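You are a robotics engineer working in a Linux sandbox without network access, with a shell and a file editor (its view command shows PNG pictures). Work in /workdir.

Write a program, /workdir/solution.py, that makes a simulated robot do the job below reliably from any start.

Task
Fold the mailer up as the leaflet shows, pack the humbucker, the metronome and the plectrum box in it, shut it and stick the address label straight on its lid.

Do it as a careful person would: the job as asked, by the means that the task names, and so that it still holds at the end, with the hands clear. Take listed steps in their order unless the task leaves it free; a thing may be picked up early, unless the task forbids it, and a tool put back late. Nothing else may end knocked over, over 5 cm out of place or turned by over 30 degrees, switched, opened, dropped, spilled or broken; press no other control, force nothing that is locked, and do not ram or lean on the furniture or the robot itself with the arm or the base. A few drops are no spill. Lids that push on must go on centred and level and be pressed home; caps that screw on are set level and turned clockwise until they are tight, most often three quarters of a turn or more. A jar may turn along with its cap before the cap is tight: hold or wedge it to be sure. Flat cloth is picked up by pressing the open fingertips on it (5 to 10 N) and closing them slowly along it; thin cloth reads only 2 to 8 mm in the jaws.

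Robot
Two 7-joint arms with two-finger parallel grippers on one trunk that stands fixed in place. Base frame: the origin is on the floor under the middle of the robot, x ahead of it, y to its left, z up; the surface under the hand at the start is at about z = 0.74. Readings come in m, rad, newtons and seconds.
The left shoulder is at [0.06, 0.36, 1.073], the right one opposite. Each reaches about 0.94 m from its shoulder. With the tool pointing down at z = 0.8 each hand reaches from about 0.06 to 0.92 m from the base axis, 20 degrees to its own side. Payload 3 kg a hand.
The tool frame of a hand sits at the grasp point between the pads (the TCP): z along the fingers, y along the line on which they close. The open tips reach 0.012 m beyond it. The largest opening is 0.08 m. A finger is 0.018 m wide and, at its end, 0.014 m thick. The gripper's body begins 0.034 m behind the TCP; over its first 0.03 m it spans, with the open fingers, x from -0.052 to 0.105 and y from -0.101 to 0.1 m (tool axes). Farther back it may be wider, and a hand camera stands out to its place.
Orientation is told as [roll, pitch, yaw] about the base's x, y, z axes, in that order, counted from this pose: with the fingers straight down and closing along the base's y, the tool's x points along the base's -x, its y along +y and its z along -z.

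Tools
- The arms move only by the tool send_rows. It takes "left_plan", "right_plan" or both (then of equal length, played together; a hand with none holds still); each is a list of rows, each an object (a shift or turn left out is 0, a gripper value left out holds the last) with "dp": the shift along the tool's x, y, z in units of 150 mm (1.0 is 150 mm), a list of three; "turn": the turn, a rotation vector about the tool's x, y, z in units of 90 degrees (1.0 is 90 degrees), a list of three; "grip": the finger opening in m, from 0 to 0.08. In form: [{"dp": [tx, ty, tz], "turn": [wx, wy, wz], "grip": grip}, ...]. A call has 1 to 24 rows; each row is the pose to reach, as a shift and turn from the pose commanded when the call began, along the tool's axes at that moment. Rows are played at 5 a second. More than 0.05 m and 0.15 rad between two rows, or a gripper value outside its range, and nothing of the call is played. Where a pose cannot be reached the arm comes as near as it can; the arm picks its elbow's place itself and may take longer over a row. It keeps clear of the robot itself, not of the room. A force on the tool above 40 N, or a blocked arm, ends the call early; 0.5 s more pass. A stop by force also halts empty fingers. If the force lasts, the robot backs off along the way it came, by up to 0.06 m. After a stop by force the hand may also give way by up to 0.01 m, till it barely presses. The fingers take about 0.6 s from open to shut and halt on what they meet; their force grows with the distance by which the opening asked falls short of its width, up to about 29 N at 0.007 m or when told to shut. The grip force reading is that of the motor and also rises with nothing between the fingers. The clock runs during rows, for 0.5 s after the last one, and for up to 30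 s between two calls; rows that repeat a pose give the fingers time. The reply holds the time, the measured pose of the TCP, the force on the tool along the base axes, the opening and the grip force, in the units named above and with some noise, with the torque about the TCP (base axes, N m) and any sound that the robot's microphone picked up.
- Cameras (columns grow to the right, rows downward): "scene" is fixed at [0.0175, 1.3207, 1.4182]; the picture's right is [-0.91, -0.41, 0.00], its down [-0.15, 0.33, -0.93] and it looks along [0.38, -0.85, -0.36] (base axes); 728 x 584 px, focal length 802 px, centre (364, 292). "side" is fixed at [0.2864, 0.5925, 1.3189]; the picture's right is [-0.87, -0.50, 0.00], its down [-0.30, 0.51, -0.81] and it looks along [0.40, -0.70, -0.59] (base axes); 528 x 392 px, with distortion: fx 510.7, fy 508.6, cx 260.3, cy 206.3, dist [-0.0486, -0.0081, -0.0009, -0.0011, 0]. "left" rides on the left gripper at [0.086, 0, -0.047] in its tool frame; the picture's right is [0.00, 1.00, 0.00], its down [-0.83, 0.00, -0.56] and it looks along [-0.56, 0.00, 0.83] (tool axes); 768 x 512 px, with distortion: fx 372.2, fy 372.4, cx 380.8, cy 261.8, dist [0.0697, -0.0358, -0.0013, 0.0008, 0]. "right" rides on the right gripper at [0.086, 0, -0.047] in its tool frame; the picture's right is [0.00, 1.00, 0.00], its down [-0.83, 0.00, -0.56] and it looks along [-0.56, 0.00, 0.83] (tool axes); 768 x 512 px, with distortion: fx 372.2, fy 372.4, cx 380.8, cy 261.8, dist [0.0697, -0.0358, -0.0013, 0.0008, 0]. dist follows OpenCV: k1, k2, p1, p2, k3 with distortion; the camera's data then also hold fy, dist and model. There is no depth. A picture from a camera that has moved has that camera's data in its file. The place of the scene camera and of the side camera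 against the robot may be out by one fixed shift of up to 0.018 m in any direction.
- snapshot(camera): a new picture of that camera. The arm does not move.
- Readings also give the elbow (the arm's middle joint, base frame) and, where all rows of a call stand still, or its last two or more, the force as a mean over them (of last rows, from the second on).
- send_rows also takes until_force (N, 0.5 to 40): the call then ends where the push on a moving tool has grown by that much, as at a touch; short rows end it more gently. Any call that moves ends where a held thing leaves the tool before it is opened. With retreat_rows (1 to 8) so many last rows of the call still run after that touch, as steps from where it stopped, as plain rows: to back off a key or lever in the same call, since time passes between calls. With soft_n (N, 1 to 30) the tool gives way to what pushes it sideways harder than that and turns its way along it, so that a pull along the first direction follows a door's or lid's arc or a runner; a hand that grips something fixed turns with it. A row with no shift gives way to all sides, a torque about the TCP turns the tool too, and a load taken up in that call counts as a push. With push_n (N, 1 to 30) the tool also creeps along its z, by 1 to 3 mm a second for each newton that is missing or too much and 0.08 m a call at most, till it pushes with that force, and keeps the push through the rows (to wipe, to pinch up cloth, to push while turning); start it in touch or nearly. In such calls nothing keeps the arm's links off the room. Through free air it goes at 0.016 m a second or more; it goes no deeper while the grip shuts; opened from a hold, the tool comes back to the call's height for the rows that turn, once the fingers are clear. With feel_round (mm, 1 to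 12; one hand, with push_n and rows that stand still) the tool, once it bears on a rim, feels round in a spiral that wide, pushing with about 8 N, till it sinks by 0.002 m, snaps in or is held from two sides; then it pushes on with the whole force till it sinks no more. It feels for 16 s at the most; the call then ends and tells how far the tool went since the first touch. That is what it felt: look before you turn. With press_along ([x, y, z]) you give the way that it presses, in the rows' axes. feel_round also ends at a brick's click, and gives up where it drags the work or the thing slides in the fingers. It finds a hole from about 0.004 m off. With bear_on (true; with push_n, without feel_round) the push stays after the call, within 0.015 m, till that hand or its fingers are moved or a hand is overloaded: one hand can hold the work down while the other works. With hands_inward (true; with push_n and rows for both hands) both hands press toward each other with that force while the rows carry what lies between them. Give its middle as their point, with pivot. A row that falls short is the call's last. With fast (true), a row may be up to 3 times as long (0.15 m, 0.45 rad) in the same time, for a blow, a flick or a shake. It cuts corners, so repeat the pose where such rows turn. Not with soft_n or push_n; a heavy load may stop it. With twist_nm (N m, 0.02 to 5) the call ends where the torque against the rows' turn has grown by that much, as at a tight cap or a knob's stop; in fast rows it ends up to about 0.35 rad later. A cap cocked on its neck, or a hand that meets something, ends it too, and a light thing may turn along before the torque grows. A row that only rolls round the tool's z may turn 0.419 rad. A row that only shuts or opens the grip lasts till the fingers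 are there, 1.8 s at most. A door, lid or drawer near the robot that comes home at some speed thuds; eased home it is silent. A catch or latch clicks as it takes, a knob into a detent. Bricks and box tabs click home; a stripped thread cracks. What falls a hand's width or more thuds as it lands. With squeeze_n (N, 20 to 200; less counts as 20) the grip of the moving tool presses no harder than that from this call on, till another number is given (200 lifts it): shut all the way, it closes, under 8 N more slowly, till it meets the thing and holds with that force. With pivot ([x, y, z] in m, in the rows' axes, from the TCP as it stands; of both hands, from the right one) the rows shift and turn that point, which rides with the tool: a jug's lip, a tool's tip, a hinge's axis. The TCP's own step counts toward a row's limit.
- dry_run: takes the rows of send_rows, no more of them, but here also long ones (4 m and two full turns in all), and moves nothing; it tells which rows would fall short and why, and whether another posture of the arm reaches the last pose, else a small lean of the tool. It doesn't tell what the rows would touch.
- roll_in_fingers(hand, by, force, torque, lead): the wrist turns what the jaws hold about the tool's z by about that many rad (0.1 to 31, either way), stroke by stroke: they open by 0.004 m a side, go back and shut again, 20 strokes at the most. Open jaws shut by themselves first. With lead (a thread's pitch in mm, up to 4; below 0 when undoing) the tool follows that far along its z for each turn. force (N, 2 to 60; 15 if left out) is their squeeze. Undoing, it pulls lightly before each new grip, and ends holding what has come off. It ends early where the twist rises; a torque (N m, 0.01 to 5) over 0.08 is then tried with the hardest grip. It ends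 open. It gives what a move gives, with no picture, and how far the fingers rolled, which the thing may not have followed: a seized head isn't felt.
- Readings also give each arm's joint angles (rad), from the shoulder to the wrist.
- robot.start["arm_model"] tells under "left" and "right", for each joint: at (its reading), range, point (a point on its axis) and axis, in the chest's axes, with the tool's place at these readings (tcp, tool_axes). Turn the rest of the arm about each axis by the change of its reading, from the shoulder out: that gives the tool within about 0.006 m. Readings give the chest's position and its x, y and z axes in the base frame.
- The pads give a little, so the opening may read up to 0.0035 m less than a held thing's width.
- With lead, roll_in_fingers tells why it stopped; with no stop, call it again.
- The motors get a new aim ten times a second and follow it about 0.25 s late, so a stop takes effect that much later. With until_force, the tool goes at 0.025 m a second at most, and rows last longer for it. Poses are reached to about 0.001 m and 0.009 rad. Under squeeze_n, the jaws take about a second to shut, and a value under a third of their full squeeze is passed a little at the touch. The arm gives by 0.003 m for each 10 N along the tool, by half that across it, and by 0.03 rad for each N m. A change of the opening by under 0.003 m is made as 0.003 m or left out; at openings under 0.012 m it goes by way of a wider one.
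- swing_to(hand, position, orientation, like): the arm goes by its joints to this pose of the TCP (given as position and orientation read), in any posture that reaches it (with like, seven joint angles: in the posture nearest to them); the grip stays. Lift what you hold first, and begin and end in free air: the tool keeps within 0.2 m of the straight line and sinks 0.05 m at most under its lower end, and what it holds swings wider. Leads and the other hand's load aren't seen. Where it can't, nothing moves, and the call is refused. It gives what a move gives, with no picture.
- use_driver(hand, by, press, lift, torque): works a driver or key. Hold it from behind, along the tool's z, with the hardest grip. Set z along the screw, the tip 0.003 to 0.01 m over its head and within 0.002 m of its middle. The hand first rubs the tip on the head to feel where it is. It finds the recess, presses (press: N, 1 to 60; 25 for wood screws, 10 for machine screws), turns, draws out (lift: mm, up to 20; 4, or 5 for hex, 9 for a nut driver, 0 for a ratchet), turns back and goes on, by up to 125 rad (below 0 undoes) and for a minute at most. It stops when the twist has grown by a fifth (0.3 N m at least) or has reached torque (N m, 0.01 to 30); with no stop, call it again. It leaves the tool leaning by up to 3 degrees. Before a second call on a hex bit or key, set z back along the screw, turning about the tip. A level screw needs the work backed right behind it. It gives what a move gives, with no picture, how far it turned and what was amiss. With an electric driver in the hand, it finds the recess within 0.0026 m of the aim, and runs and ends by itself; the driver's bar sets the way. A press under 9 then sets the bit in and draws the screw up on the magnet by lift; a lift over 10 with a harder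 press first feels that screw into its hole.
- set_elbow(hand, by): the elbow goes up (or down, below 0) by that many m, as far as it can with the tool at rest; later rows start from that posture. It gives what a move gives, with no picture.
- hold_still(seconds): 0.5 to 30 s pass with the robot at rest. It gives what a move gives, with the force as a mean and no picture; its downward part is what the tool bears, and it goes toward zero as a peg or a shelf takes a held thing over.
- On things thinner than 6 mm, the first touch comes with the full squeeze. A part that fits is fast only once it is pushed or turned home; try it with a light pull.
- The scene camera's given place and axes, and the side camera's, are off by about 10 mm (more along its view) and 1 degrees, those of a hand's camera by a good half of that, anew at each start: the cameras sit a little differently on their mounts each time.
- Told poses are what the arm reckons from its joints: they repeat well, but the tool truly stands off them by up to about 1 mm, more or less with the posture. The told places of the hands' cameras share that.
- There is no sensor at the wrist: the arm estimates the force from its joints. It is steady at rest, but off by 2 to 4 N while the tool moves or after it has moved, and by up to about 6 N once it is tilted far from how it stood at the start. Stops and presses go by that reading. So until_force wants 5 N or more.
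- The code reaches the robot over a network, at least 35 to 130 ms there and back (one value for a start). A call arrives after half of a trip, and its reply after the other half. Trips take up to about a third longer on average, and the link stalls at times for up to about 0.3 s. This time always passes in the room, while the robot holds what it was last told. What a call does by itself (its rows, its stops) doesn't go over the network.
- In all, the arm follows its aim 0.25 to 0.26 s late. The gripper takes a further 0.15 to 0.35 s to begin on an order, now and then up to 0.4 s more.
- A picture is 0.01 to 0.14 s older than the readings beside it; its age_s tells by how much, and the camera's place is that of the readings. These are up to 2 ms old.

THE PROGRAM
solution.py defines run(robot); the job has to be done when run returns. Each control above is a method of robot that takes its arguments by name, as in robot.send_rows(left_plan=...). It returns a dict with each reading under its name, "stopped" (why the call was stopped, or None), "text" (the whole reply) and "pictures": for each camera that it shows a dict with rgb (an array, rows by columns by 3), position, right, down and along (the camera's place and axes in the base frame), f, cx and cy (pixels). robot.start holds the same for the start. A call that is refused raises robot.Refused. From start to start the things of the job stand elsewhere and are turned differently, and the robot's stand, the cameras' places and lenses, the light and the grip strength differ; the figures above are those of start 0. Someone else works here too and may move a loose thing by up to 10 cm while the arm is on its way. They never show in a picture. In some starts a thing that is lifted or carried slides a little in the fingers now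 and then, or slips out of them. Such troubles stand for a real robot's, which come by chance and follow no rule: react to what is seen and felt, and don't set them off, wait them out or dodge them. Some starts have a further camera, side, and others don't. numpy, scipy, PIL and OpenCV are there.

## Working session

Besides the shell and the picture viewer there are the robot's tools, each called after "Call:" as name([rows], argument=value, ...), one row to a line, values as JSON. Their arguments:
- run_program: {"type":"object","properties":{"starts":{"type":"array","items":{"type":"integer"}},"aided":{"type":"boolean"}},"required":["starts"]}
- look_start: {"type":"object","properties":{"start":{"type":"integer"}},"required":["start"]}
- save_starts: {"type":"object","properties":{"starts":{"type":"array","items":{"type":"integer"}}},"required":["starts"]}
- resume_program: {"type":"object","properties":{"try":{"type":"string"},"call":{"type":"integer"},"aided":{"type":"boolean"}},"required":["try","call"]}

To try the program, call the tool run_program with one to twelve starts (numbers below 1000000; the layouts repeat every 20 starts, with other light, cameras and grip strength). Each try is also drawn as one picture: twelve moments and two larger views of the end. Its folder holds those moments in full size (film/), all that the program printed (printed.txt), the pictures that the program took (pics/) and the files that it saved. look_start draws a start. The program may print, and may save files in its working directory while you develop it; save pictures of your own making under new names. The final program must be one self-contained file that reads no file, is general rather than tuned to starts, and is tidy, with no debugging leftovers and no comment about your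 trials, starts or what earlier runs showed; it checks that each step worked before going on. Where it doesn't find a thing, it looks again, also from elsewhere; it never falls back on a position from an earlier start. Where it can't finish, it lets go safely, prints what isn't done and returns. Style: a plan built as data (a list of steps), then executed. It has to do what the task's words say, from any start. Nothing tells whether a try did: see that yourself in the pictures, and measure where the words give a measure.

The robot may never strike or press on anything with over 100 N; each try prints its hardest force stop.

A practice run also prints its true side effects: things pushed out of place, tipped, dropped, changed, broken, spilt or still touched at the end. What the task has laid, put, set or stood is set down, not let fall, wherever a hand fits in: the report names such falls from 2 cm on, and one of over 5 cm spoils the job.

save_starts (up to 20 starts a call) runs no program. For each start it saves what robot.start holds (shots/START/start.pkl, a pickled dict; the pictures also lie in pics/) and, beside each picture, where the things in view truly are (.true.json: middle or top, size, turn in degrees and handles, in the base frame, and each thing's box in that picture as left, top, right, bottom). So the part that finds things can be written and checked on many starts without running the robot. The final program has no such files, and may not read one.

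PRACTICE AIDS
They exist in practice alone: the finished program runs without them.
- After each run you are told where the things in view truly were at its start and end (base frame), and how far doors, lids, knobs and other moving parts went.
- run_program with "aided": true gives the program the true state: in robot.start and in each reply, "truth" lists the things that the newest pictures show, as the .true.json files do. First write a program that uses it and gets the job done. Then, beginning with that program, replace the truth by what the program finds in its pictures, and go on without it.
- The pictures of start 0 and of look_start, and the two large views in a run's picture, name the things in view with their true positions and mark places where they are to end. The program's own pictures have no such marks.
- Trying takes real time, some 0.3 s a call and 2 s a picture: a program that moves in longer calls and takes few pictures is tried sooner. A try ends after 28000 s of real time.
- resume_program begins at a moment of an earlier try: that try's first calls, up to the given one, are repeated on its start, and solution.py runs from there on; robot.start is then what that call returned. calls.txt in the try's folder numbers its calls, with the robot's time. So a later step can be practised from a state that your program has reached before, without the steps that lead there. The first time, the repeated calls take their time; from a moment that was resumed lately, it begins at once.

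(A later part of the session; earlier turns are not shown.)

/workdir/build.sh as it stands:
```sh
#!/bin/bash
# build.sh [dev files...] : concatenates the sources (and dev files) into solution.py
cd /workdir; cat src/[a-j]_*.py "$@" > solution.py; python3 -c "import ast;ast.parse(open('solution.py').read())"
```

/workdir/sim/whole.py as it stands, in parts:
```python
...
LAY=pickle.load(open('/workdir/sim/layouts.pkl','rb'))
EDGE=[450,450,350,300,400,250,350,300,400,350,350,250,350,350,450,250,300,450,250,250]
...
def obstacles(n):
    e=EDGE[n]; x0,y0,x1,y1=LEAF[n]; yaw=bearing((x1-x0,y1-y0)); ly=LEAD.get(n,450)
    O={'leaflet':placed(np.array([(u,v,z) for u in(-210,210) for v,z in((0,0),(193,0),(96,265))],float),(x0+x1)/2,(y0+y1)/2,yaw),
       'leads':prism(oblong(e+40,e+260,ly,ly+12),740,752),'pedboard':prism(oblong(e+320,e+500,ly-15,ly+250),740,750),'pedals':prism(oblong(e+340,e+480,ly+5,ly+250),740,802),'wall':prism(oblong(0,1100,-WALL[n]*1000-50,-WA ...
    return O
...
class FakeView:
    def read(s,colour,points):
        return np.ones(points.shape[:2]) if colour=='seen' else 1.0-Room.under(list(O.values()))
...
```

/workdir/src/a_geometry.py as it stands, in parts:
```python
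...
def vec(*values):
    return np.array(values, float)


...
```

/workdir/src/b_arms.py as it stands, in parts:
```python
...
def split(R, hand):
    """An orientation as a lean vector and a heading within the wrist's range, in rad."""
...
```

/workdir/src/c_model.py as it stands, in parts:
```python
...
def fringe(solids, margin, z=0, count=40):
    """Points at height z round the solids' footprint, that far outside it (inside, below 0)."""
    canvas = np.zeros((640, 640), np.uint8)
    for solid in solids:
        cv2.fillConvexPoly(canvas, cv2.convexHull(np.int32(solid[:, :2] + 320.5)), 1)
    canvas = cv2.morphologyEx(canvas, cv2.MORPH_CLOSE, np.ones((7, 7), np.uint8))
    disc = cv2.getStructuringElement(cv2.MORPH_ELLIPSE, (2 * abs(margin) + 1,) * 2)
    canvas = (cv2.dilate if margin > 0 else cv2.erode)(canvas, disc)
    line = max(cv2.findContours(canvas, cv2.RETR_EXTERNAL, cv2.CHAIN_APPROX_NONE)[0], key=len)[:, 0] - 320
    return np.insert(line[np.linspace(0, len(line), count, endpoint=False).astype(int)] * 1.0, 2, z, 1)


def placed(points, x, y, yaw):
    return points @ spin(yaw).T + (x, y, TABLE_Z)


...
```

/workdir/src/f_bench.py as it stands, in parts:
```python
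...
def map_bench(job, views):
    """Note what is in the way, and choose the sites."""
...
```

View /workdir/v/a.png

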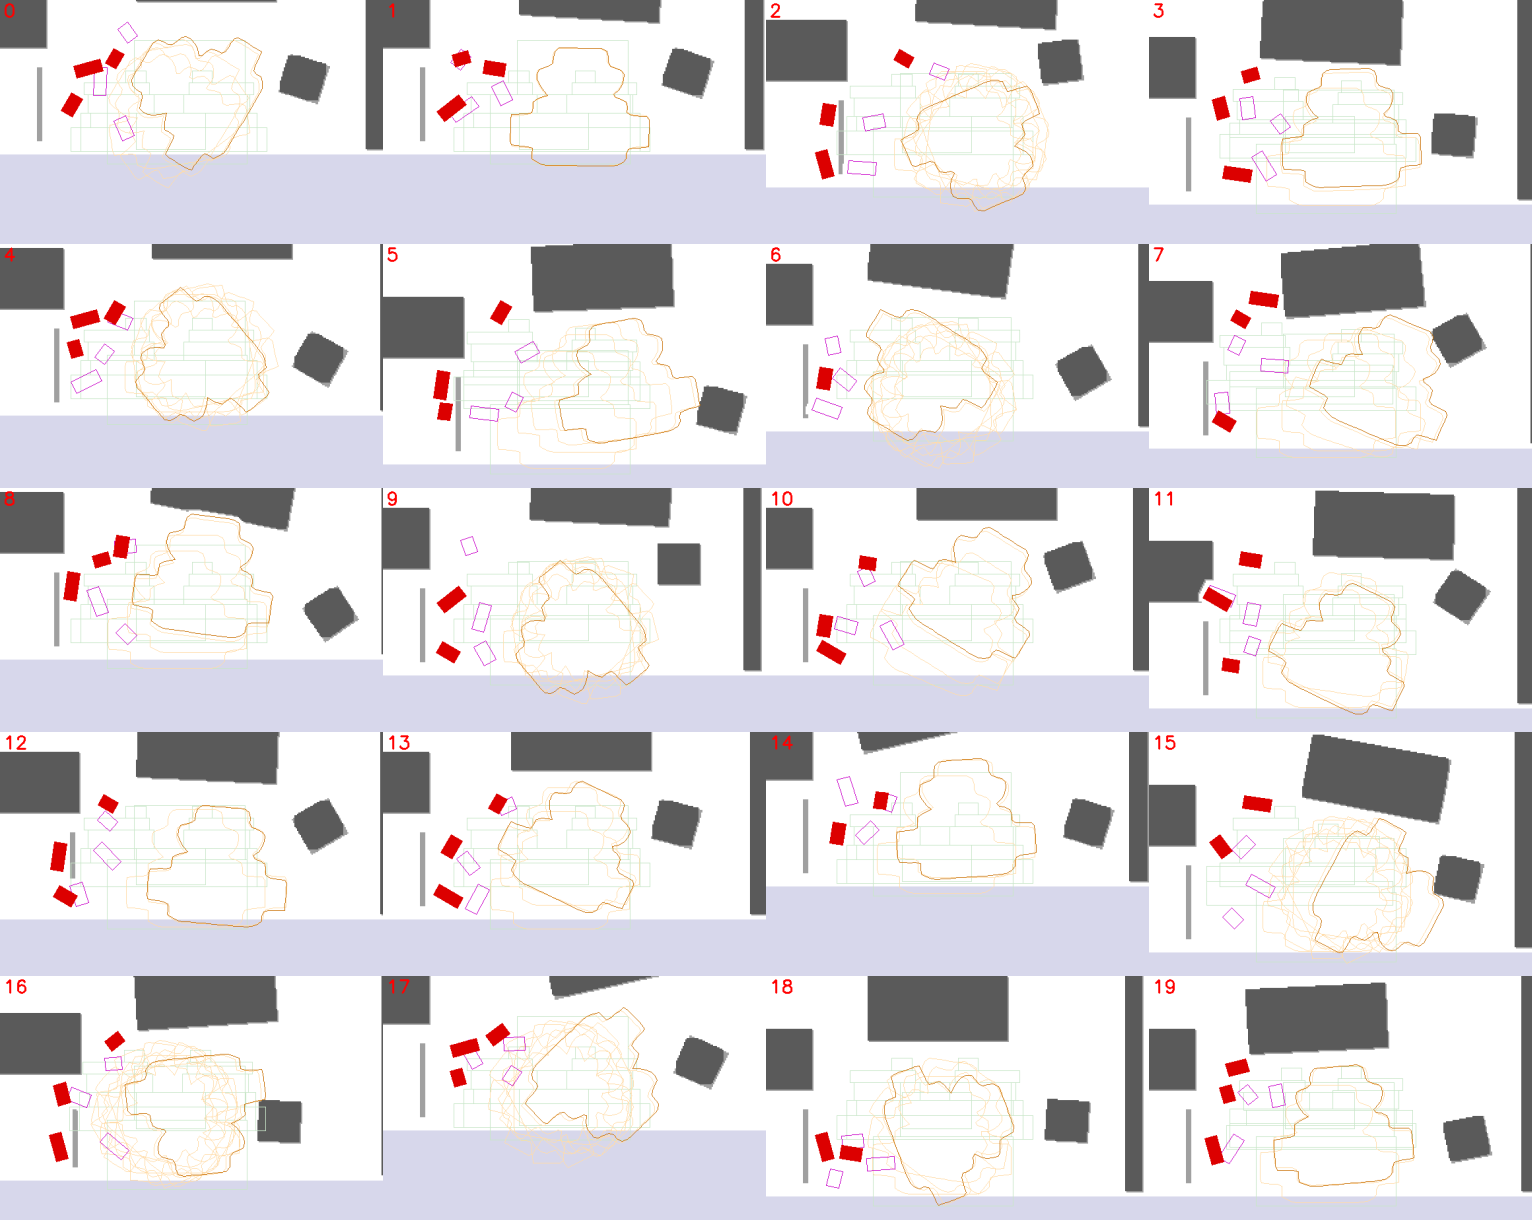

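```bash
cd /workdir; cat > /tmp/t16.py <<'E'
exec(open('/workdir/sim/whole.py').read().split("if __name__")[0])
n=16
L=LAY[n]; O=obstacles(n); job=Job.__new__(Job); job.place=vec(*L['mailer']); job.items={k:vec(*L[k]) for k in ITEMS}; job.label=vec(*L['address label']); job.edge=EDGE[n]; job.sites={}; job.latched=set()
map_bench(job,[FakeView()]); print(L['mailer'],L['address label'],L['feeder'],placed(FEEDER,*job.label)[:4], placed(BLANK,*job.place)[:,1].min())
E
python3 /tmp/t16.py; python3 sim/plan20.py 16 >/dev/null; python3 -c "
import cv2; im=cv2.imread('/workdir/v/a.png')[:,:383]; cv2.imwrite('/workdir/v/b.png',cv2.resize(im,None,fx=2,fy=2))"
```

```text
[567. -14.  96.] [ 423. -272.  -91.] [ 476.  -272.9  -91. ] [[ 416.1 -209.9  740. ]
 [ 413.9 -333.9  740. ]
 [ 533.9 -335.9  740. ]
 [ 536.1 -212.   740. ]] -226.1945088519023
```

View /workdir/v/b.png

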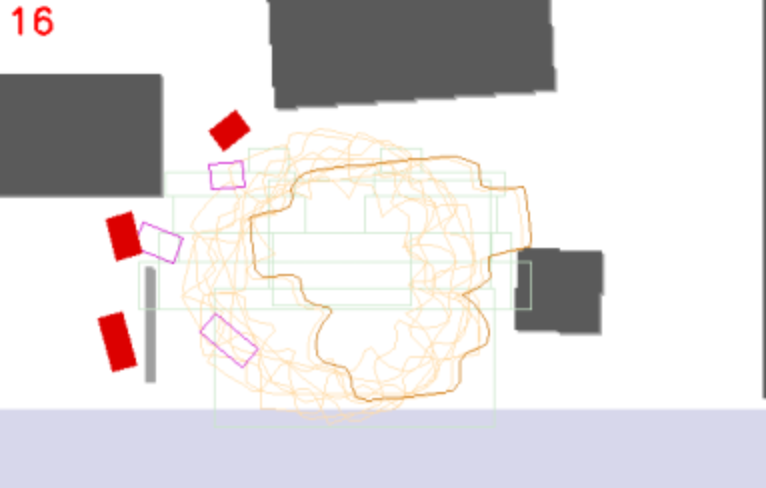

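```bash
cd /workdir; python3 - <<'E'
p='src/c_model.py'; s=open(p).read()
s=s.replace("np.zeros((640, 640), np.uint8)","np.zeros((800, 800), np.uint8)").replace("320.5","400.5").replace("[:, 0] - 320","[:, 0] - 400")
open(p,'w').write(s)
E
python3 sim/plan20.py | sed 's/  */ /g' | cut -c1-100; ./build.sh src/x_dev.py
```

```text
0 f525,40(0) l520,10(0) r520,120(0) p520,60(0) | route 0 0 legs 3 | ple>0 hum>0 met>0 (1, -1)[0, -90
1 f525,40(0) l520,10(0) r520,120(0) p520,60(0) | route 0 0 legs 1 | pick ple 2 ple>0 met>0 hum>0 (1,
2 f425,40(0) l510,-15(0) r510,120(0) p510,60(0) | route 0 0 legs 2 | ple>0 met>0 hum>0 (-1, 1)[0, -4
3 f375,40(0) l500,10(0) r490,120(0) p510,60(0) | route 0 0 legs 1 | met>0 ple>0 hum>0 (1, -1)[0, 0][
4 f475,40(0) l510,10(0) r510,120(0) p510,60(0) | route 0 0 legs 3 | met>0 ple>0 hum>0 (-1, -1)[0, -4
5 f325,40(0) l505,10(0) r480,120(0) p510,60(0) | route 0 0 legs 2 | met>0 ple>0 hum>0 (1, 1)[0, 0][3
6 f425,40(0) l510,10(0) r510,120(0) p510,60(0) | route 0 0 legs 2 | met>0 (-1, -1)[0, 0][451. 5. -16
7 f375,40(0) l460,10(0) r475,120(0) p510,60(0) | route 5 0 legs 2 | pick ple 22 ple>0 hum>0 met>0 (1
8 f475,40(0) l510,10(0) r510,120(0) p510,60(0) | route 0 0 legs 1 | met>0 hum>0 ple>0 (1, -1)[0, 0][
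9 f425,40(0) l510,10(0) r510,120(0) p510,60(0) | route 0 0 legs 2 | hum>0 met>0 (-1, -1)[0, 0][476. 
10 f425,40(0) l510,10(0) r510,120(0) p510,60(0) | route 0 0 legs 1 | ple>0 met>0 hum>0 (1, -1)[0, 0]
11 f325,40(0) l510,10(0) r475,120(0) p510,60(0) | route 0 0 legs 1 | hum>0 met>0 ple>0 (1, -1)[0, 0]
12 f425,40(0) l510,-5(0) r510,120(0) p510,60(0) | route 0 0 legs 1 | ple>0 hum>0 met>0 (1, -1)[0, 0]
13 f425,40(0) l510,10(0) r510,120(0) p510,60(0) | route 0 0 legs 1 | ple>0 met>0 hum>0 (1, -1)[0, 0]
14 f525,40(0) l520,10(0) r520,120(0) p520,60(0) | route 0 0 legs 1 | ple>0 met>0 (1, -1)[0, 0][525. 
15 f325,40(0) l510,10(0) r455,175(0) p510,60(0) | route 0 0 legs 3 | met>0 hum>0 (-1, 1)[0, -45][432
16 f375,40(0) l510,15(0) r510,180(0) p510,60(0) | route 0 0 legs 4 | pick ple 8 ple>0 pick met 7 met
17 f525,40(0) l520,10(0) r520,120(0) p520,60(0) | route 0 0 legs 2 | met>0 hum>0 ple>0 (-1, 1)[0, 0]
18 f325,40(0) l485,10(0) r485,120(0) p510,60(0) | route 0 0 legs 2 | met>0 hum>0 (1, 1)[0, 0][387. 4
19 f325,40(0) l455,-20(0) r460,120(0) p510,60(0) | route 0 0 legs 1 | ple>0 met>0 hum>0 (1, -1)[0, 0
```

Call:
run_program(starts=[1,5,8,13], aided=true)

```text
start 1: the program ran to its end; ended at 268 s after 161 calls; force stops 3, the hardest at 40 N; side effects: none; picture: runs/061_start1/film.png
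truly, at the start (base frame, m): mailer middle [0.521, -0.018, 0.741], turned -91.0 degrees; humbucker middle [0.586, 0.333, 0.75], turned 125.0 degrees; mailer inside top [0.525, -0.018, 0.743], turned -91.0 degrees; metronome middle [0.635, 0.217, 0.749], turned 26.0 degrees; plectrum box middle [0.737, 0.342, 0.749], turned 141.0 degrees; address label middle [0.647, -0.33, 0.816], turned -109.0 degrees; power lead middle [0.575, 0.472, 0.742]; power plug middle [0.687, 0.451, 0.745], turned 90.0 degrees; power plug middle [0.687, 0.493, 0.745], turned 90.0 degrees; patch lead middle [0.573, 0.558, 0.743]; patch plug middle [0.694, 0.537, 0.746], turned 90.0 degrees; mailer right back ear middle [0.594, -0.137, 0.741], turned to 0.0 degrees (shut 90.0, open 0.0); mailer right wall top middle [0.517, -0.172, 0.741], turned to 0.0 degrees (shut 90.0, open 0.0); mailer right inner wall middle [0.516, -0.201, 0.741], turned to 0.0 degrees (shut 90.0, open 0.0); mailer right lid wing middle [0.673, -0.128, 0.741], turned to 0.0 degrees (shut 90.0, open 0.0); patch plug middle [0.694, 0.579, 0.746], turned 90.0 degrees
truly, at the end (base frame, m): mailer middle [0.528, 0.038, 0.742], turned -90.0 degrees; humbucker middle [0.548, 0.389, 0.75], turned 127.0 degrees; mailer inside top [0.532, 0.038, 0.743], turned -90.0 degrees; metronome middle [0.711, 0.24, 0.749], turned -98.0 degrees; plectrum box middle [0.74, 0.34, 0.749], turned -165.0 degrees; address label middle [0.647, -0.33, 0.816], turned -109.0 degrees; mailer left front ear middle [0.472, 0.155, 0.767], turned to -1.4 degrees (shut 90.0, open 0.0); mailer right front ear middle [0.472, -0.079, 0.767], turned to -0.2 degrees (shut 90.0, open 0.0); mailer left inner wall middle [0.529, 0.221, 0.742], turned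 to 0.3 degrees (shut 90.0, open 0.0); mailer right inner wall middle [0.527, -0.146, 0.742], turned to -0.0 degrees (shut 90.0, open 0.0); mailer left wall top middle [0.529, 0.192, 0.742], turned to -0.3 degrees (shut 90.0, open 0.0); mailer right wall top middle [0.527, -0.117, 0.742], turned to 0.1 degrees (shut 90.0, open 0.0); mailer left outer wall middle [0.528, 0.163, 0.742], turned to 0.0 degrees (shut 90.0, open 0.0); mailer right outer wall middle [0.527, -0.087, 0.742], turned to 0.0 degrees (shut 90.0, open 0.0); mailer left back ear middle [0.603, 0.154, 0.751], turned to 0.0 degrees (shut 90.0, open 0.0); mailer right back ear middle [0.602, -0.08, 0.751], turned to 0.0 degrees (shut 90.0, open 0.0)
truly, parts that move: mailer right back ear turns from 90 (shut) to 0 (open) degrees: 0 at the start, 0 to 0 on the way, 0 at the end; mailer right wall top turns from 90 (shut) to 0 (open) degrees: 0 at the start, 0 to 0.1 on the way, 0.1 at the end; mailer right inner wall turns from 90 (shut) to 0 (open) degrees: 0 at the start, 0 to 0 on the way, -0 at the end; mailer right lid wing turns from 90 (shut) to 0 (open) degrees: 0 at the start, 0 to 0 on the way, 0 at the end; mailer right front ear turns from 90 (shut) to 0 (open) degrees: -0 at the start, -0.4 to -0 on the way, -0.2 at the end; mailer left inner wall turns from 90 (shut) to 0 (open) degrees: 0 at the start, 0 to 0.5 on the way, 0.3 at the end; mailer left front ear turns from 90 (shut) to 0 (open) degrees: -0 at the start, -1.5 to 0.3 on the way, -1.4 at the end; mailer right outer wall turns from 90 (shut) to 0 (open) degrees: -0 at the start, -0 to -0 on the way, 0 at the end

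start 5: the program ran to its end; ended at 389 s after 239 calls; force stops 0; side effects: none; picture: runs/061_start5/film.png
truly, at the start (base frame, m): mailer middle [0.435, -0.168, 0.741], turned -80.0 degrees; humbucker middle [0.404, 0.271, 0.75], turned 83.0 degrees; mailer inside top [0.439, -0.167, 0.743], turned -80.0 degrees; metronome middle [0.59, 0.141, 0.749], turned 119.0 degrees; plectrum box middle [0.439, 0.181, 0.749], turned -26.0 degrees; address label middle [0.362, -0.435, 0.816], turned -105.0 degrees; mailer right back ear middle [0.531, -0.27, 0.741], turned to 0.0 degrees (shut 90.0, open 0.0); mailer right lid wing middle [0.606, -0.245, 0.741], turned to 0.0 degrees (shut 90.0, open 0.0); mailer right wall top middle [0.462, -0.321, 0.741], turned to -0.0 degrees (shut 90.0, open 0.0); mailer right outer wall middle [0.457, -0.291, 0.741], turned to -0.0 degrees (shut 90.0, open 0.0); power plug middle [0.487, 0.351, 0.745], turned 90.0 degrees; mailer right inner wall middle [0.467, -0.349, 0.741], turned to 0.0 degrees (shut 90.0, open 0.0); mailer lid middle [0.587, -0.141, 0.741], turned to -0.0 degrees (shut 90.0, open 0.0); mailer back wall middle [0.512, -0.154, 0.741], turned to -0.0 degrees (shut 90.0, open 0.0); power plug middle [0.487, 0.393, 0.745], turned 90.0 degrees; label feeder middle [0.413, -0.449, 0.777], turned -105.0 degrees
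truly, at the end (base frame, m): mailer middle [0.329, 0.04, 0.742], turned -89.0 degrees; humbucker middle [0.379, 0.339, 0.753], turned 82.0 degrees; mailer inside top [0.333, 0.04, 0.743], turned -89.0 degrees; metronome middle [0.71, 0.23, 0.749], turned 150.0 degrees; plectrum box middle [0.77, 0.271, 0.749], turned -97.0 degrees; address label middle [0.362, -0.435, 0.816], turned -105.0 degrees; mailer right inner wall middle [0.332, -0.144, 0.742], turned to 0.0 degrees (shut 90.0, open 0.0); mailer left inner wall middle [0.327, 0.224, 0.742], turned to 0.1 degrees (shut 90.0, open 0.0); mailer right wall top middle [0.332, -0.115, 0.742], turned to 0.1 degrees (shut 90.0, open 0.0); mailer left back ear middle [0.404, 0.158, 0.742], turned to 0.0 degrees (shut 90.0, open 0.0); mailer right back ear middle [0.408, -0.076, 0.742], turned to 0.1 degrees (shut 90.0, open 0.0); mailer left wall top middle [0.327, 0.195, 0.742], turned to 0.1 degrees (shut 90.0, open 0.0); mailer right outer wall middle [0.331, -0.085, 0.742], turned to 0.0 degrees (shut 90.0, open 0.0); mailer left outer wall middle [0.328, 0.165, 0.742], turned to -0.0 degrees (shut 90.0, open 0.0); mailer left lid wing middle [0.483, 0.148, 0.742], turned to 0.1 degrees (shut 90.0, open 0.0); mailer right lid wing middle [0.486, -0.064, 0.742], turned to 0.1 degrees (shut 90.0, open 0.0)
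truly, parts that move: mailer right back ear turns from 90 (shut) to 0 (open) degrees: 0 at the start, 0 to 0.1 on the way, 0.1 at the end; mailer right lid wing turns from 90 (shut) to 0 (open) degrees: 0 at the start, 0 to 0.1 on the way, 0.1 at the end; mailer right wall top turns from 90 (shut) to 0 (open) degrees: -0 at the start, -0 to 0.1 on the way, 0.1 at the end; mailer right outer wall turns from 90 (shut) to 0 (open) degrees: -0 at the start, -0 to -0 on the way, 0 at the end; mailer right inner wall turns from 90 (shut) to 0 (open) degrees: 0 at the start, 0 to 0 on the way, 0 at the end; mailer lid turns from 90 (shut) to 0 (open) degrees: -0 at the start, -0 to -0 on the way, -0 at the end; mailer back wall turns from 90 (shut) to 0 (open) degrees: -0 at the start, -0 to -0 on the way, -0 at the end; mailer front wall turns from 90 (shut) to 0 (open) degrees: 0 at the start, 0 to 0 on the way, 0 at the end

start 8: the program ran to its end; ended at 299 s after 177 calls; force stops 3, the hardest at 40 N; side effects: none; picture: runs/061_start8/film.png
truly, at the start (base frame, m): mailer middle [0.582, -0.035, 0.741], turned -98.0 degrees; humbucker middle [0.574, 0.282, 0.75], turned -160.0 degrees; mailer inside top [0.586, -0.035, 0.743], turned -98.0 degrees; metronome middle [0.74, 0.198, 0.749], turned 95.0 degrees; plectrum box middle [0.475, 0.195, 0.749], turned -135.0 degrees; address label middle [0.493, -0.454, 0.816], turned -56.0 degrees; mailer right inner wall middle [0.555, -0.216, 0.741], turned to 0.0 degrees (shut 90.0, open 0.0); mailer right wall top middle [0.559, -0.188, 0.741], turned to -0.0 degrees (shut 90.0, open 0.0); mailer right outer wall middle [0.564, -0.158, 0.741], turned to -0.0 degrees (shut 90.0,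 open 0.0); label feeder middle [0.537, -0.424, 0.777], turned -56.0 degrees; mailer right front ear middle [0.489, -0.139, 0.741], turned to -0.0 degrees (shut 90.0, open 0.0); mailer right back ear middle [0.641, -0.162, 0.741], turned to 0.0 degrees (shut 90.0, open 0.0); mailer left inner wall middle [0.608, 0.147, 0.741], turned to 0.0 degrees (shut 90.0, open 0.0); power lead middle [0.525, 0.422, 0.742]; mailer left wall top middle [0.604, 0.119, 0.741], turned to -0.0 degrees (shut 90.0, open 0.0); mailer left front ear middle [0.523, 0.093, 0.741], turned to -0.0 degrees (shut 90.0, open 0.0)
truly, at the end (base frame, m): mailer middle [0.477, 0.042, 0.742], turned -86.0 degrees; humbucker middle [0.622, 0.36, 0.75], turned 172.0 degrees; mailer inside top [0.481, 0.043, 0.743], turned -86.0 degrees; metronome middle [0.74, 0.22, 0.749], turned 82.0 degrees; plectrum box middle [0.691, 0.279, 0.749], turned 82.0 degrees; address label middle [0.493, -0.454, 0.816], turned -56.0 degrees; mailer right front ear middle [0.429, -0.078, 0.767], turned to 0.3 degrees (shut 90.0, open 0.0); mailer right inner wall middle [0.488, -0.141, 0.742], turned to 0.0 degrees (shut 90.0, open 0.0); mailer left front ear middle [0.413, 0.156, 0.767], turned to -1.2 degrees (shut 90.0, open 0.0); mailer left inner wall middle [0.465, 0.226, 0.742], turned to 0.3 degrees (shut 90.0, open 0.0); mailer right wall top middle [0.487, -0.112, 0.742], turned to 0.3 degrees (shut 90.0, open 0.0); mailer left wall top middle [0.467, 0.197, 0.742], turned to -0.3 degrees (shut 90.0, open 0.0); mailer right outer wall middle [0.485, -0.082, 0.742], turned to 0.0 degrees (shut 90.0, open 0.0); mailer left outer wall middle [0.469, 0.167, 0.742], turned to 0.0 degrees (shut 90.0, open 0.0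); mailer left back ear middle [0.544, 0.164, 0.751], turned to 0.5 degrees (shut 90.0, open 0.0); mailer left lid wing middle [0.617, 0.158, 0.781], turned to 0.0 degrees (shut 90.0, open 0.0)
truly, parts that move: mailer right inner wall turns from 90 (shut) to 0 (open) degrees: 0 at the start, 0 to 0 on the way, 0 at the end; mailer right wall top turns from 90 (shut) to 0 (open) degrees: -0 at the start, -0 to 0.3 on the way, 0.3 at the end; mailer right outer wall turns from 90 (shut) to 0 (open) degrees: -0 at the start, -0 to 0.1 on the way, 0 at the end; mailer right front ear turns from 90 (shut) to 0 (open) degrees: -0 at the start, -0.1 to 1.3 on the way, 0.3 at the end; mailer right back ear turns from 90 (shut) to 0 (open) degrees: 0 at the start, 0 to 0.1 on the way, 0.1 at the end; mailer left inner wall turns from 90 (shut) to 0 (open) degrees: 0 at the start, -0.1 to 0.4 on the way, 0.3 at the end; mailer left wall top turns from 90 (shut) to 0 (open) degrees: -0 at the start, -0.4 to 0.1 on the way, -0.3 at the end; mailer left front ear turns from 90 (shut) to 0 (open) degrees: -0 at the start, -1.2 to 0.3 on the way, -1.2 at the end

start 13: the program ran to its end; ended at 256 s after 173 calls; force stops 1, the hardest at 40 N; side effects: none; picture: runs/061_start13/film.png
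truly, at the start (base frame, m): mailer middle [0.514, 0.023, 0.741], turned -116.0 degrees; humbucker middle [0.411, 0.292, 0.75], turned -28.0 degrees; mailer inside top [0.518, 0.021, 0.743], turned -116.0 degrees; metronome middle [0.52, 0.319, 0.749], turned -143.0 degrees; plectrum box middle [0.693, 0.203, 0.749], turned -66.0 degrees; address label middle [0.588, -0.298, 0.816], turned -106.0 degrees; label feeder middle [0.639, -0.313, 0.777], turned -106.0 degrees; mailer right lid wing middle [0.606, -0.141, 0.741], turned to 0.0 degrees (shut 90.0, open 0.0); mailer left front ear middle [0.498, 0.162, 0.741], turned to -0.0 degrees (shut 90.0, open 0.0); mailer left inner wall middle [0.596, 0.188, 0.741], turned to 0.0 degrees (shut 90.0, open 0.0); mailer right back ear middle [0.531, -0.116, 0.741], turned to 0.0 degrees (shut 90.0, open 0.0); mailer left wall top middle [0.583, 0.162, 0.741], turned to -0.0 degrees (shut 90.0, open 0.0); mailer tuck flap middle [0.718, -0.078, 0.741], turned to -0.0 degrees (shut 90.0, open 0.0); mailer lid middle [0.653, -0.045, 0.741], turned to -0.0 degrees (shut 90.0, open 0.0); mailer left outer wall middle [0.57, 0.135, 0.741], turned to -0.0 degrees (shut 90.0, open 0.0); mailer back wall middle [0.584, -0.012, 0.741], turned to -0.0 degrees (shut 90.0, open 0.0)
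truly, at the end (base frame, m): mailer middle [0.429, 0.04, 0.742], turned -88.0 degrees; humbucker middle [0.43, 0.389, 0.75], turned 38.0 degrees; mailer inside top [0.433, 0.04, 0.743], turned -88.0 degrees; metronome middle [0.571, 0.37, 0.749], turned 150.0 degrees; plectrum box middle [0.699, 0.28, 0.749], turned 15.0 degrees; address label middle [0.588, -0.298, 0.816], turned -106.0 degrees; mailer right inner wall middle [0.434, -0.144, 0.742], turned to -0.0 degrees (shut 90.0, open 0.0); mailer right wall top middle [0.434, -0.115, 0.742], turned to 0.0 degrees (shut 90.0, open 0.0); mailer right outer wall middle [0.433, -0.085, 0.742], turned to 0.0 degrees (shut 90.0, open 0.0); mailer right front ear middle [0.356, -0.079, 0.742], turned to 0.0 degrees (shut 90.0, open 0.0); mailer right back ear middle [0.509, -0.075, 0.742], turned to 0.0 degrees (shut 90.0, open 0.0); mailer left inner wall middle [0.424, 0.224, 0.742], turned to 0.1 degrees (shut 90.0, open 0.0); mailer left wall top middle [0.425, 0.195, 0.742], turned to 0.0 degrees (shut 90.0, open 0.0); mailer left outer wall middle [0.426, 0.165, 0.742], turned to 0.0 degrees (shut 90.0, open 0.0); mailer right lid wing middle [0.587, -0.062, 0.742], turned to 0.0 degrees (shut 90.0, open 0.0); mailer left back ear middle [0.503, 0.159, 0.742], turned to 0.1 degrees (shut 90.0, open 0.0)
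truly, parts that move: mailer right lid wing turns from 90 (shut) to 0 (open) degrees: 0 at the start, 0 to 0 on the way, 0 at the end; mailer left front ear turns from 90 (shut) to 0 (open) degrees: -0 at the start, -0 to -0 on the way, 0 at the end; mailer left inner wall turns from 90 (shut) to 0 (open) degrees: 0 at the start, 0 to 0.1 on the way, 0.1 at the end; mailer right back ear turns from 90 (shut) to 0 (open) degrees: 0 at the start, 0 to 0 on the way, 0 at the end; mailer left wall top turns from 90 (shut) to 0 (open) degrees: -0 at the start, -0 to -0 on the way, 0 at the end; mailer tuck flap turns from 90 (shut) to 0 (open) degrees: -0 at the start, -0 to -0 on the way, -0 at the end; mailer lid turns from 90 (shut) to 0 (open) degrees: -0 at the start, -0 to -0 on the way, 0 at the end; mailer left outer wall turns from 90 (shut) to 0 (open) degrees: -0 at the start, -0 to -0 on the way, 0 at the end
```

```bash
cd /workdir; cat > pr.sh <<'E'
#!/bin/bash
# pr.sh NNN [width]: printouts of a run
for d in runs/$1_*; do echo "#### $d"; grep -v '^ *$' $d/printed.txt | cut -c1-${2:-220}; done
E
chmod +x pr.sh; ./pr.sh 061
```

```text
#### runs/061_start1
== 0 find the things (call 0, t 0)
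   mailer [521.3 -18.1 -91.4] err [ 0.3 -0.1 -0.4]  | 
   humb [587.  333.8 -54.2] true [586. 333. 125.] metr [634.5 217.7  25.9] true [635. 217.  26.] plec [736.3 342.8 140.9] true [737. 342. 141.] addr [ 646.9 -330.2 -108.8] true [ 647. -330. -109.]
   edge 450.0 {'front': array([525.,  40., -90.]), 'left': array([520.,  10., -90.]), 'right': array([520., 120., -90.]), 'packing': array([520.,  60., -90.])} [array([-4.9, -1.7,  0. ,  0. , -0.4,  0.9]), array([  8.9, 
== 1 make room (call 16, t 13)
   mailer [521.3 -18.1 -91.4] err [ 0.3 -0.1 -0.4]  | 
   humb [548.8 389.1 -52.6] true [548. 389. 127.] metr [710.7 240.1 -97.6] true [711. 240. -98.] plec [739.7 340.1  15. ] true [ 740.  340. -165.] addr [ 646.9 -330.2 -108.8] true [ 647. -330. -109.]
== 2 lay out the blank (call 61, t 75)
   share 0.98
   share 0.99
   mailer [524.6  37.2 -90.3] err [ 0.6 -0.8 -0.3]  | 
== 3 raise the back wall (call 73, t 93)
   share 0.98
   mailer [522.9  37.5 -90. ] err [-0.1 -0.5 -0. ] bw25/24 | 
== 4 fold the front wall (call 88, t 119)
   share 0.71
   mailer [528.4  37.  -89.6] err [-2.6  0.   0.4] bw-0/23 fw112/80 | 
== 5 fold the back wall (call 107, t 164)
   [111] _run_module_as_main/_run_code/fold_back_wall: stopped in row 22 (right hand): the force on the tool passed its limit at 40 N (the readings are from after the stop); the commanded pose is now the measured one
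Trouble while trying to fold the back wall: stopped in row 22 (right hand): the force on the tool passed its limit at 40 N (the readings are from after the stop); the commanded pose is now the measured one
   share 0.69
   [129] _run_module_as_main/_run_code/fold_back_wall: stopped in row 23 (right hand): the force on the tool passed its limit at 40 N (the readings are from after the stop); the commanded pose is now the measured one
Trouble while trying to fold the back wall: stopped in row 23 (right hand): the force on the tool passed its limit at 40 N (the readings are from after the stop); the commanded pose is now the measured one
   share 0.69
   [147] _run_module_as_main/_run_code/fold_back_wall: stopped in row 24 (right hand): the force on the tool passed its limit at 40 N (the readings are from after the stop); the commanded pose is now the measured one
Trouble while trying to fold the back wall: stopped in row 24 (right hand): the force on the tool passed its limit at 40 N (the readings are from after the stop); the commanded pose is now the measured one
   share 0.69
   mailer [528.1  37.1 -90.2] err [ 0.1 -0.9 -0.2] bw23/22 fw110/80 | 
Not done: fold the back wall, fold and lock the left end, fold and lock the right end, pack the metronome, pack the plectrum box, pack the humbucker, fold the lid's left wing, fold the lid's right wing, shut the lid, lay
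#### runs/061_start13
== 0 find the things (call 0, t 0)
   mailer [ 514.9   22.4 -116.5] err [ 0.9 -0.6 -0.5]  | 
   humb [410.5 291.2 -27.8] true [411. 292. -28.] metr [520.  318.6  37. ] true [ 520.  319. -143.] plec [692.7 201.8 -66.4] true [693. 203. -66.] addr [ 585.6 -297.4 -105.9] true [ 588. -298. -106.]
   edge 350.5 {'front': array([425.5,  40. , -90. ]), 'left': array([510.,  10., -90.]), 'right': array([510., 120., -90.]), 'packing': array([510.,  60., -90.])} [array([ 2.8, -4.9,  3.1, -0. ,  0.5, -0.6]), array([ 0. 
== 1 make room (call 16, t 14)
   mailer [ 514.9   22.4 -116.5] err [ 0.9 -0.6 -0.5]  | 
   humb [429.4 388.3  38. ] true [430. 389.  38.] metr [570.4 369.8 -29.7] true [571. 370. 150.] plec [699.  279.   15.2] true [699. 280.  15.] addr [ 585.6 -297.4 -105.9] true [ 588. -298. -106.]
== 2 lay out the blank (call 61, t 72)
   share 0.98
   share 0.98
   share 0.98
   [83] _run_module_as_main/_run_code/lay_out_blank/move: stopped in row 4 (right hand): the force on the tool passed its limit at 40 N (the readings are from after the stop); the commanded pose is now the measured one
Trouble while trying to lay out the blank: stopped in row 4 (right hand): the force on the tool passed its limit at 40 N (the readings are from after the stop); the commanded pose is now the measured one
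   share 0.99
   share 0.99
   share 0.99
   share 0.99
   share 0.98
   share 0.99
   share 0.99
   share 0.99
   share 0.99
   share 0.99
   [169] _run_module_as_main/_run_code/lay_out_blank/look/views_from: stopped in row 14 (right hand): the arm was blocked (forearm on something outside); the commanded pose is now the measured one
Trouble while trying to lay out the blank: stopped in row 14 (right hand): the arm was blocked (forearm on something outside); the commanded pose is now the measured one
   [173] _run_module_as_main/_run_code/back_off: stopped in row 4 (right hand): the arm was blocked (forearm on something outside); the commanded pose is now the measured one
   mailer [425.5  40.  -90. ] err [-3.5 -0.  -2. ]  | 
Giving up: stopped in row 4 (right hand): the arm was blocked (forearm on something outside); the commanded pose is now the measured one
Not done: lay out the blank, raise the back wall, fold the front wall, fold the back wall, fold and lock the left end, fold and lock the right end, pack the metronome, pack the plectrum box, pack the humbucker, fold the 
#### runs/061_start5
== 0 find the things (call 0, t 0)
   mailer [ 435.  -169.   -80.1] err [-0.  -1.  -0.1]  | 
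   humb [403.5 268.9  82.4] true [404. 271.  83.] metr [589.9 139.6 -60.5] true [590. 141. 119.] plec [439.2 180.1 -26.2] true [439. 181. -26.] addr [ 360.9 -434.8 -105.4] true [ 362. -435. -105.]
   edge 251.5 {'front': array([326.5,  40. , -90. ]), 'left': array([510.,  10., -90.]), 'right': array([475., 110., -90.]), 'packing': array([510.,  60., -90.])} [array([ 3. , -8.6, -0. , -0.4,  0.1,  0. ]), array([ 1.9
== 1 make room (call 16, t 14)
   mailer [ 435.  -169.   -80.1] err [-0.  -1.  -0.1]  | 
   humb [380.  337.8 -97.3] true [379. 339.  82.] metr [709.5 229.5 -29.9] true [710. 230. 150.] plec [771.2 269.4 -97.7] true [770. 271. -97.] addr [ 360.9 -434.8 -105.4] true [ 362. -435. -105.]
== 2 lay out the blank (call 61, t 78)
   share 0.97
   share 0.99
   share 0.97
   share 0.96
   share 0.97
   share 0.97
   share 0.97
   share 0.97
   share 0.97
   share 0.96
   share 0.97
   share 0.95
   share 0.95
   share 0.97
   share 0.97
   share 0.96
   share 0.97
   share 0.96
   share 0.98
   share 0.99
   share 0.96
   share 0.97
   share 0.97
   share 0.94
   mailer [330.2  39.9 -89.3] err [ 1.2 -0.1 -0.3]  | 
Not done: lay out the blank, raise the back wall, fold the front wall, fold the back wall, fold and lock the left end, fold and lock the right end, pack the metronome, pack the plectrum box, pack the humbucker, fold the 
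#### runs/061_start8
== 0 find the things (call 0, t 0)
   mailer [581.4 -35.1 -98.2] err [-0.6 -0.1 -0.2]  | 
   humb [572.7 281.6  19.5] true [ 574.  282. -160.] metr [737.7 198.7 -84.7] true [740. 198.  95.] plec [473.9 195.2  45. ] true [ 475.  195. -135.] addr [ 493.7 -453.2  -57.2] true [ 493. -454.  -56.]
   edge 399.5 {'front': array([474.5,  40. , -90. ]), 'left': array([510.,  10., -90.]), 'right': array([510., 120., -90.]), 'packing': array([510.,  60., -90.])} [array([ 3.9, -6.7,  3.1, -0.5, -0.1, -0.2]), array([ 1.2
== 1 make room (call 16, t 14)
   mailer [581.4 -35.1 -98.2] err [-0.6 -0.1 -0.2]  | 
   humb [620.5 358.9  -8.4] true [622. 360. 172.] metr [740.2 220.5 -99.1] true [740. 220.  82.] plec [689.9 279.4 -97.6] true [691. 279.  82.] addr [ 493.7 -453.2  -57.2] true [ 493. -454.  -56.]
== 2 lay out the blank (call 61, t 77)
   share 0.98
   share 0.98
   share 0.99
   share 0.99
   mailer [475.1  39.9 -88.2] err [-0.9 -0.1 -0.2]  | 
== 3 raise the back wall (call 89, t 122)
   share 0.98
   mailer [472.5  42.4 -86.5] err [-0.5 -0.6  0.5] bw25/24 | 
== 4 fold the front wall (call 104, t 149)
   share 0.62
   mailer [476.9  41.6 -85.9] err [-4.1 -1.4  0.1] bw0/24 fw111/80 | 
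== 5 fold the back wall (call 123, t 194)
   [127] _run_module_as_main/_run_code/fold_back_wall: stopped in row 21 (right hand): the force on the tool passed its limit at 40 N (the readings are from after the stop); the commanded pose is now the measured one
Trouble while trying to fold the back wall: stopped in row 21 (right hand): the force on the tool passed its limit at 40 N (the readings are from after the stop); the commanded pose is now the measured one
   share 0.69
   [145] _run_module_as_main/_run_code/fold_back_wall: stopped in row 22 (right hand): the force on the tool passed its limit at 40 N (the readings are from after the stop); the commanded pose is now the measured one
Trouble while trying to fold the back wall: stopped in row 22 (right hand): the force on the tool passed its limit at 40 N (the readings are from after the stop); the commanded pose is now the measured one
   share 0.69
   [163] _run_module_as_main/_run_code/fold_back_wall: stopped in row 22 (right hand): the force on the tool passed its limit at 40 N (the readings are from after the stop); the commanded pose is now the measured one
Trouble while trying to fold the back wall: stopped in row 22 (right hand): the force on the tool passed its limit at 40 N (the readings are from after the stop); the commanded pose is now the measured one
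   share 0.70
   mailer [476.4  42.  -86.2] err [-0.6  0.  -0.2] bw23/23 fw113/80 | 
Not done: fold the back wall, fold and lock the left end, fold and lock the right end, pack the metronome, pack the plectrum box, pack the humbucker, fold the lid's left wing, fold the lid's right wing, shut the lid, lay
```

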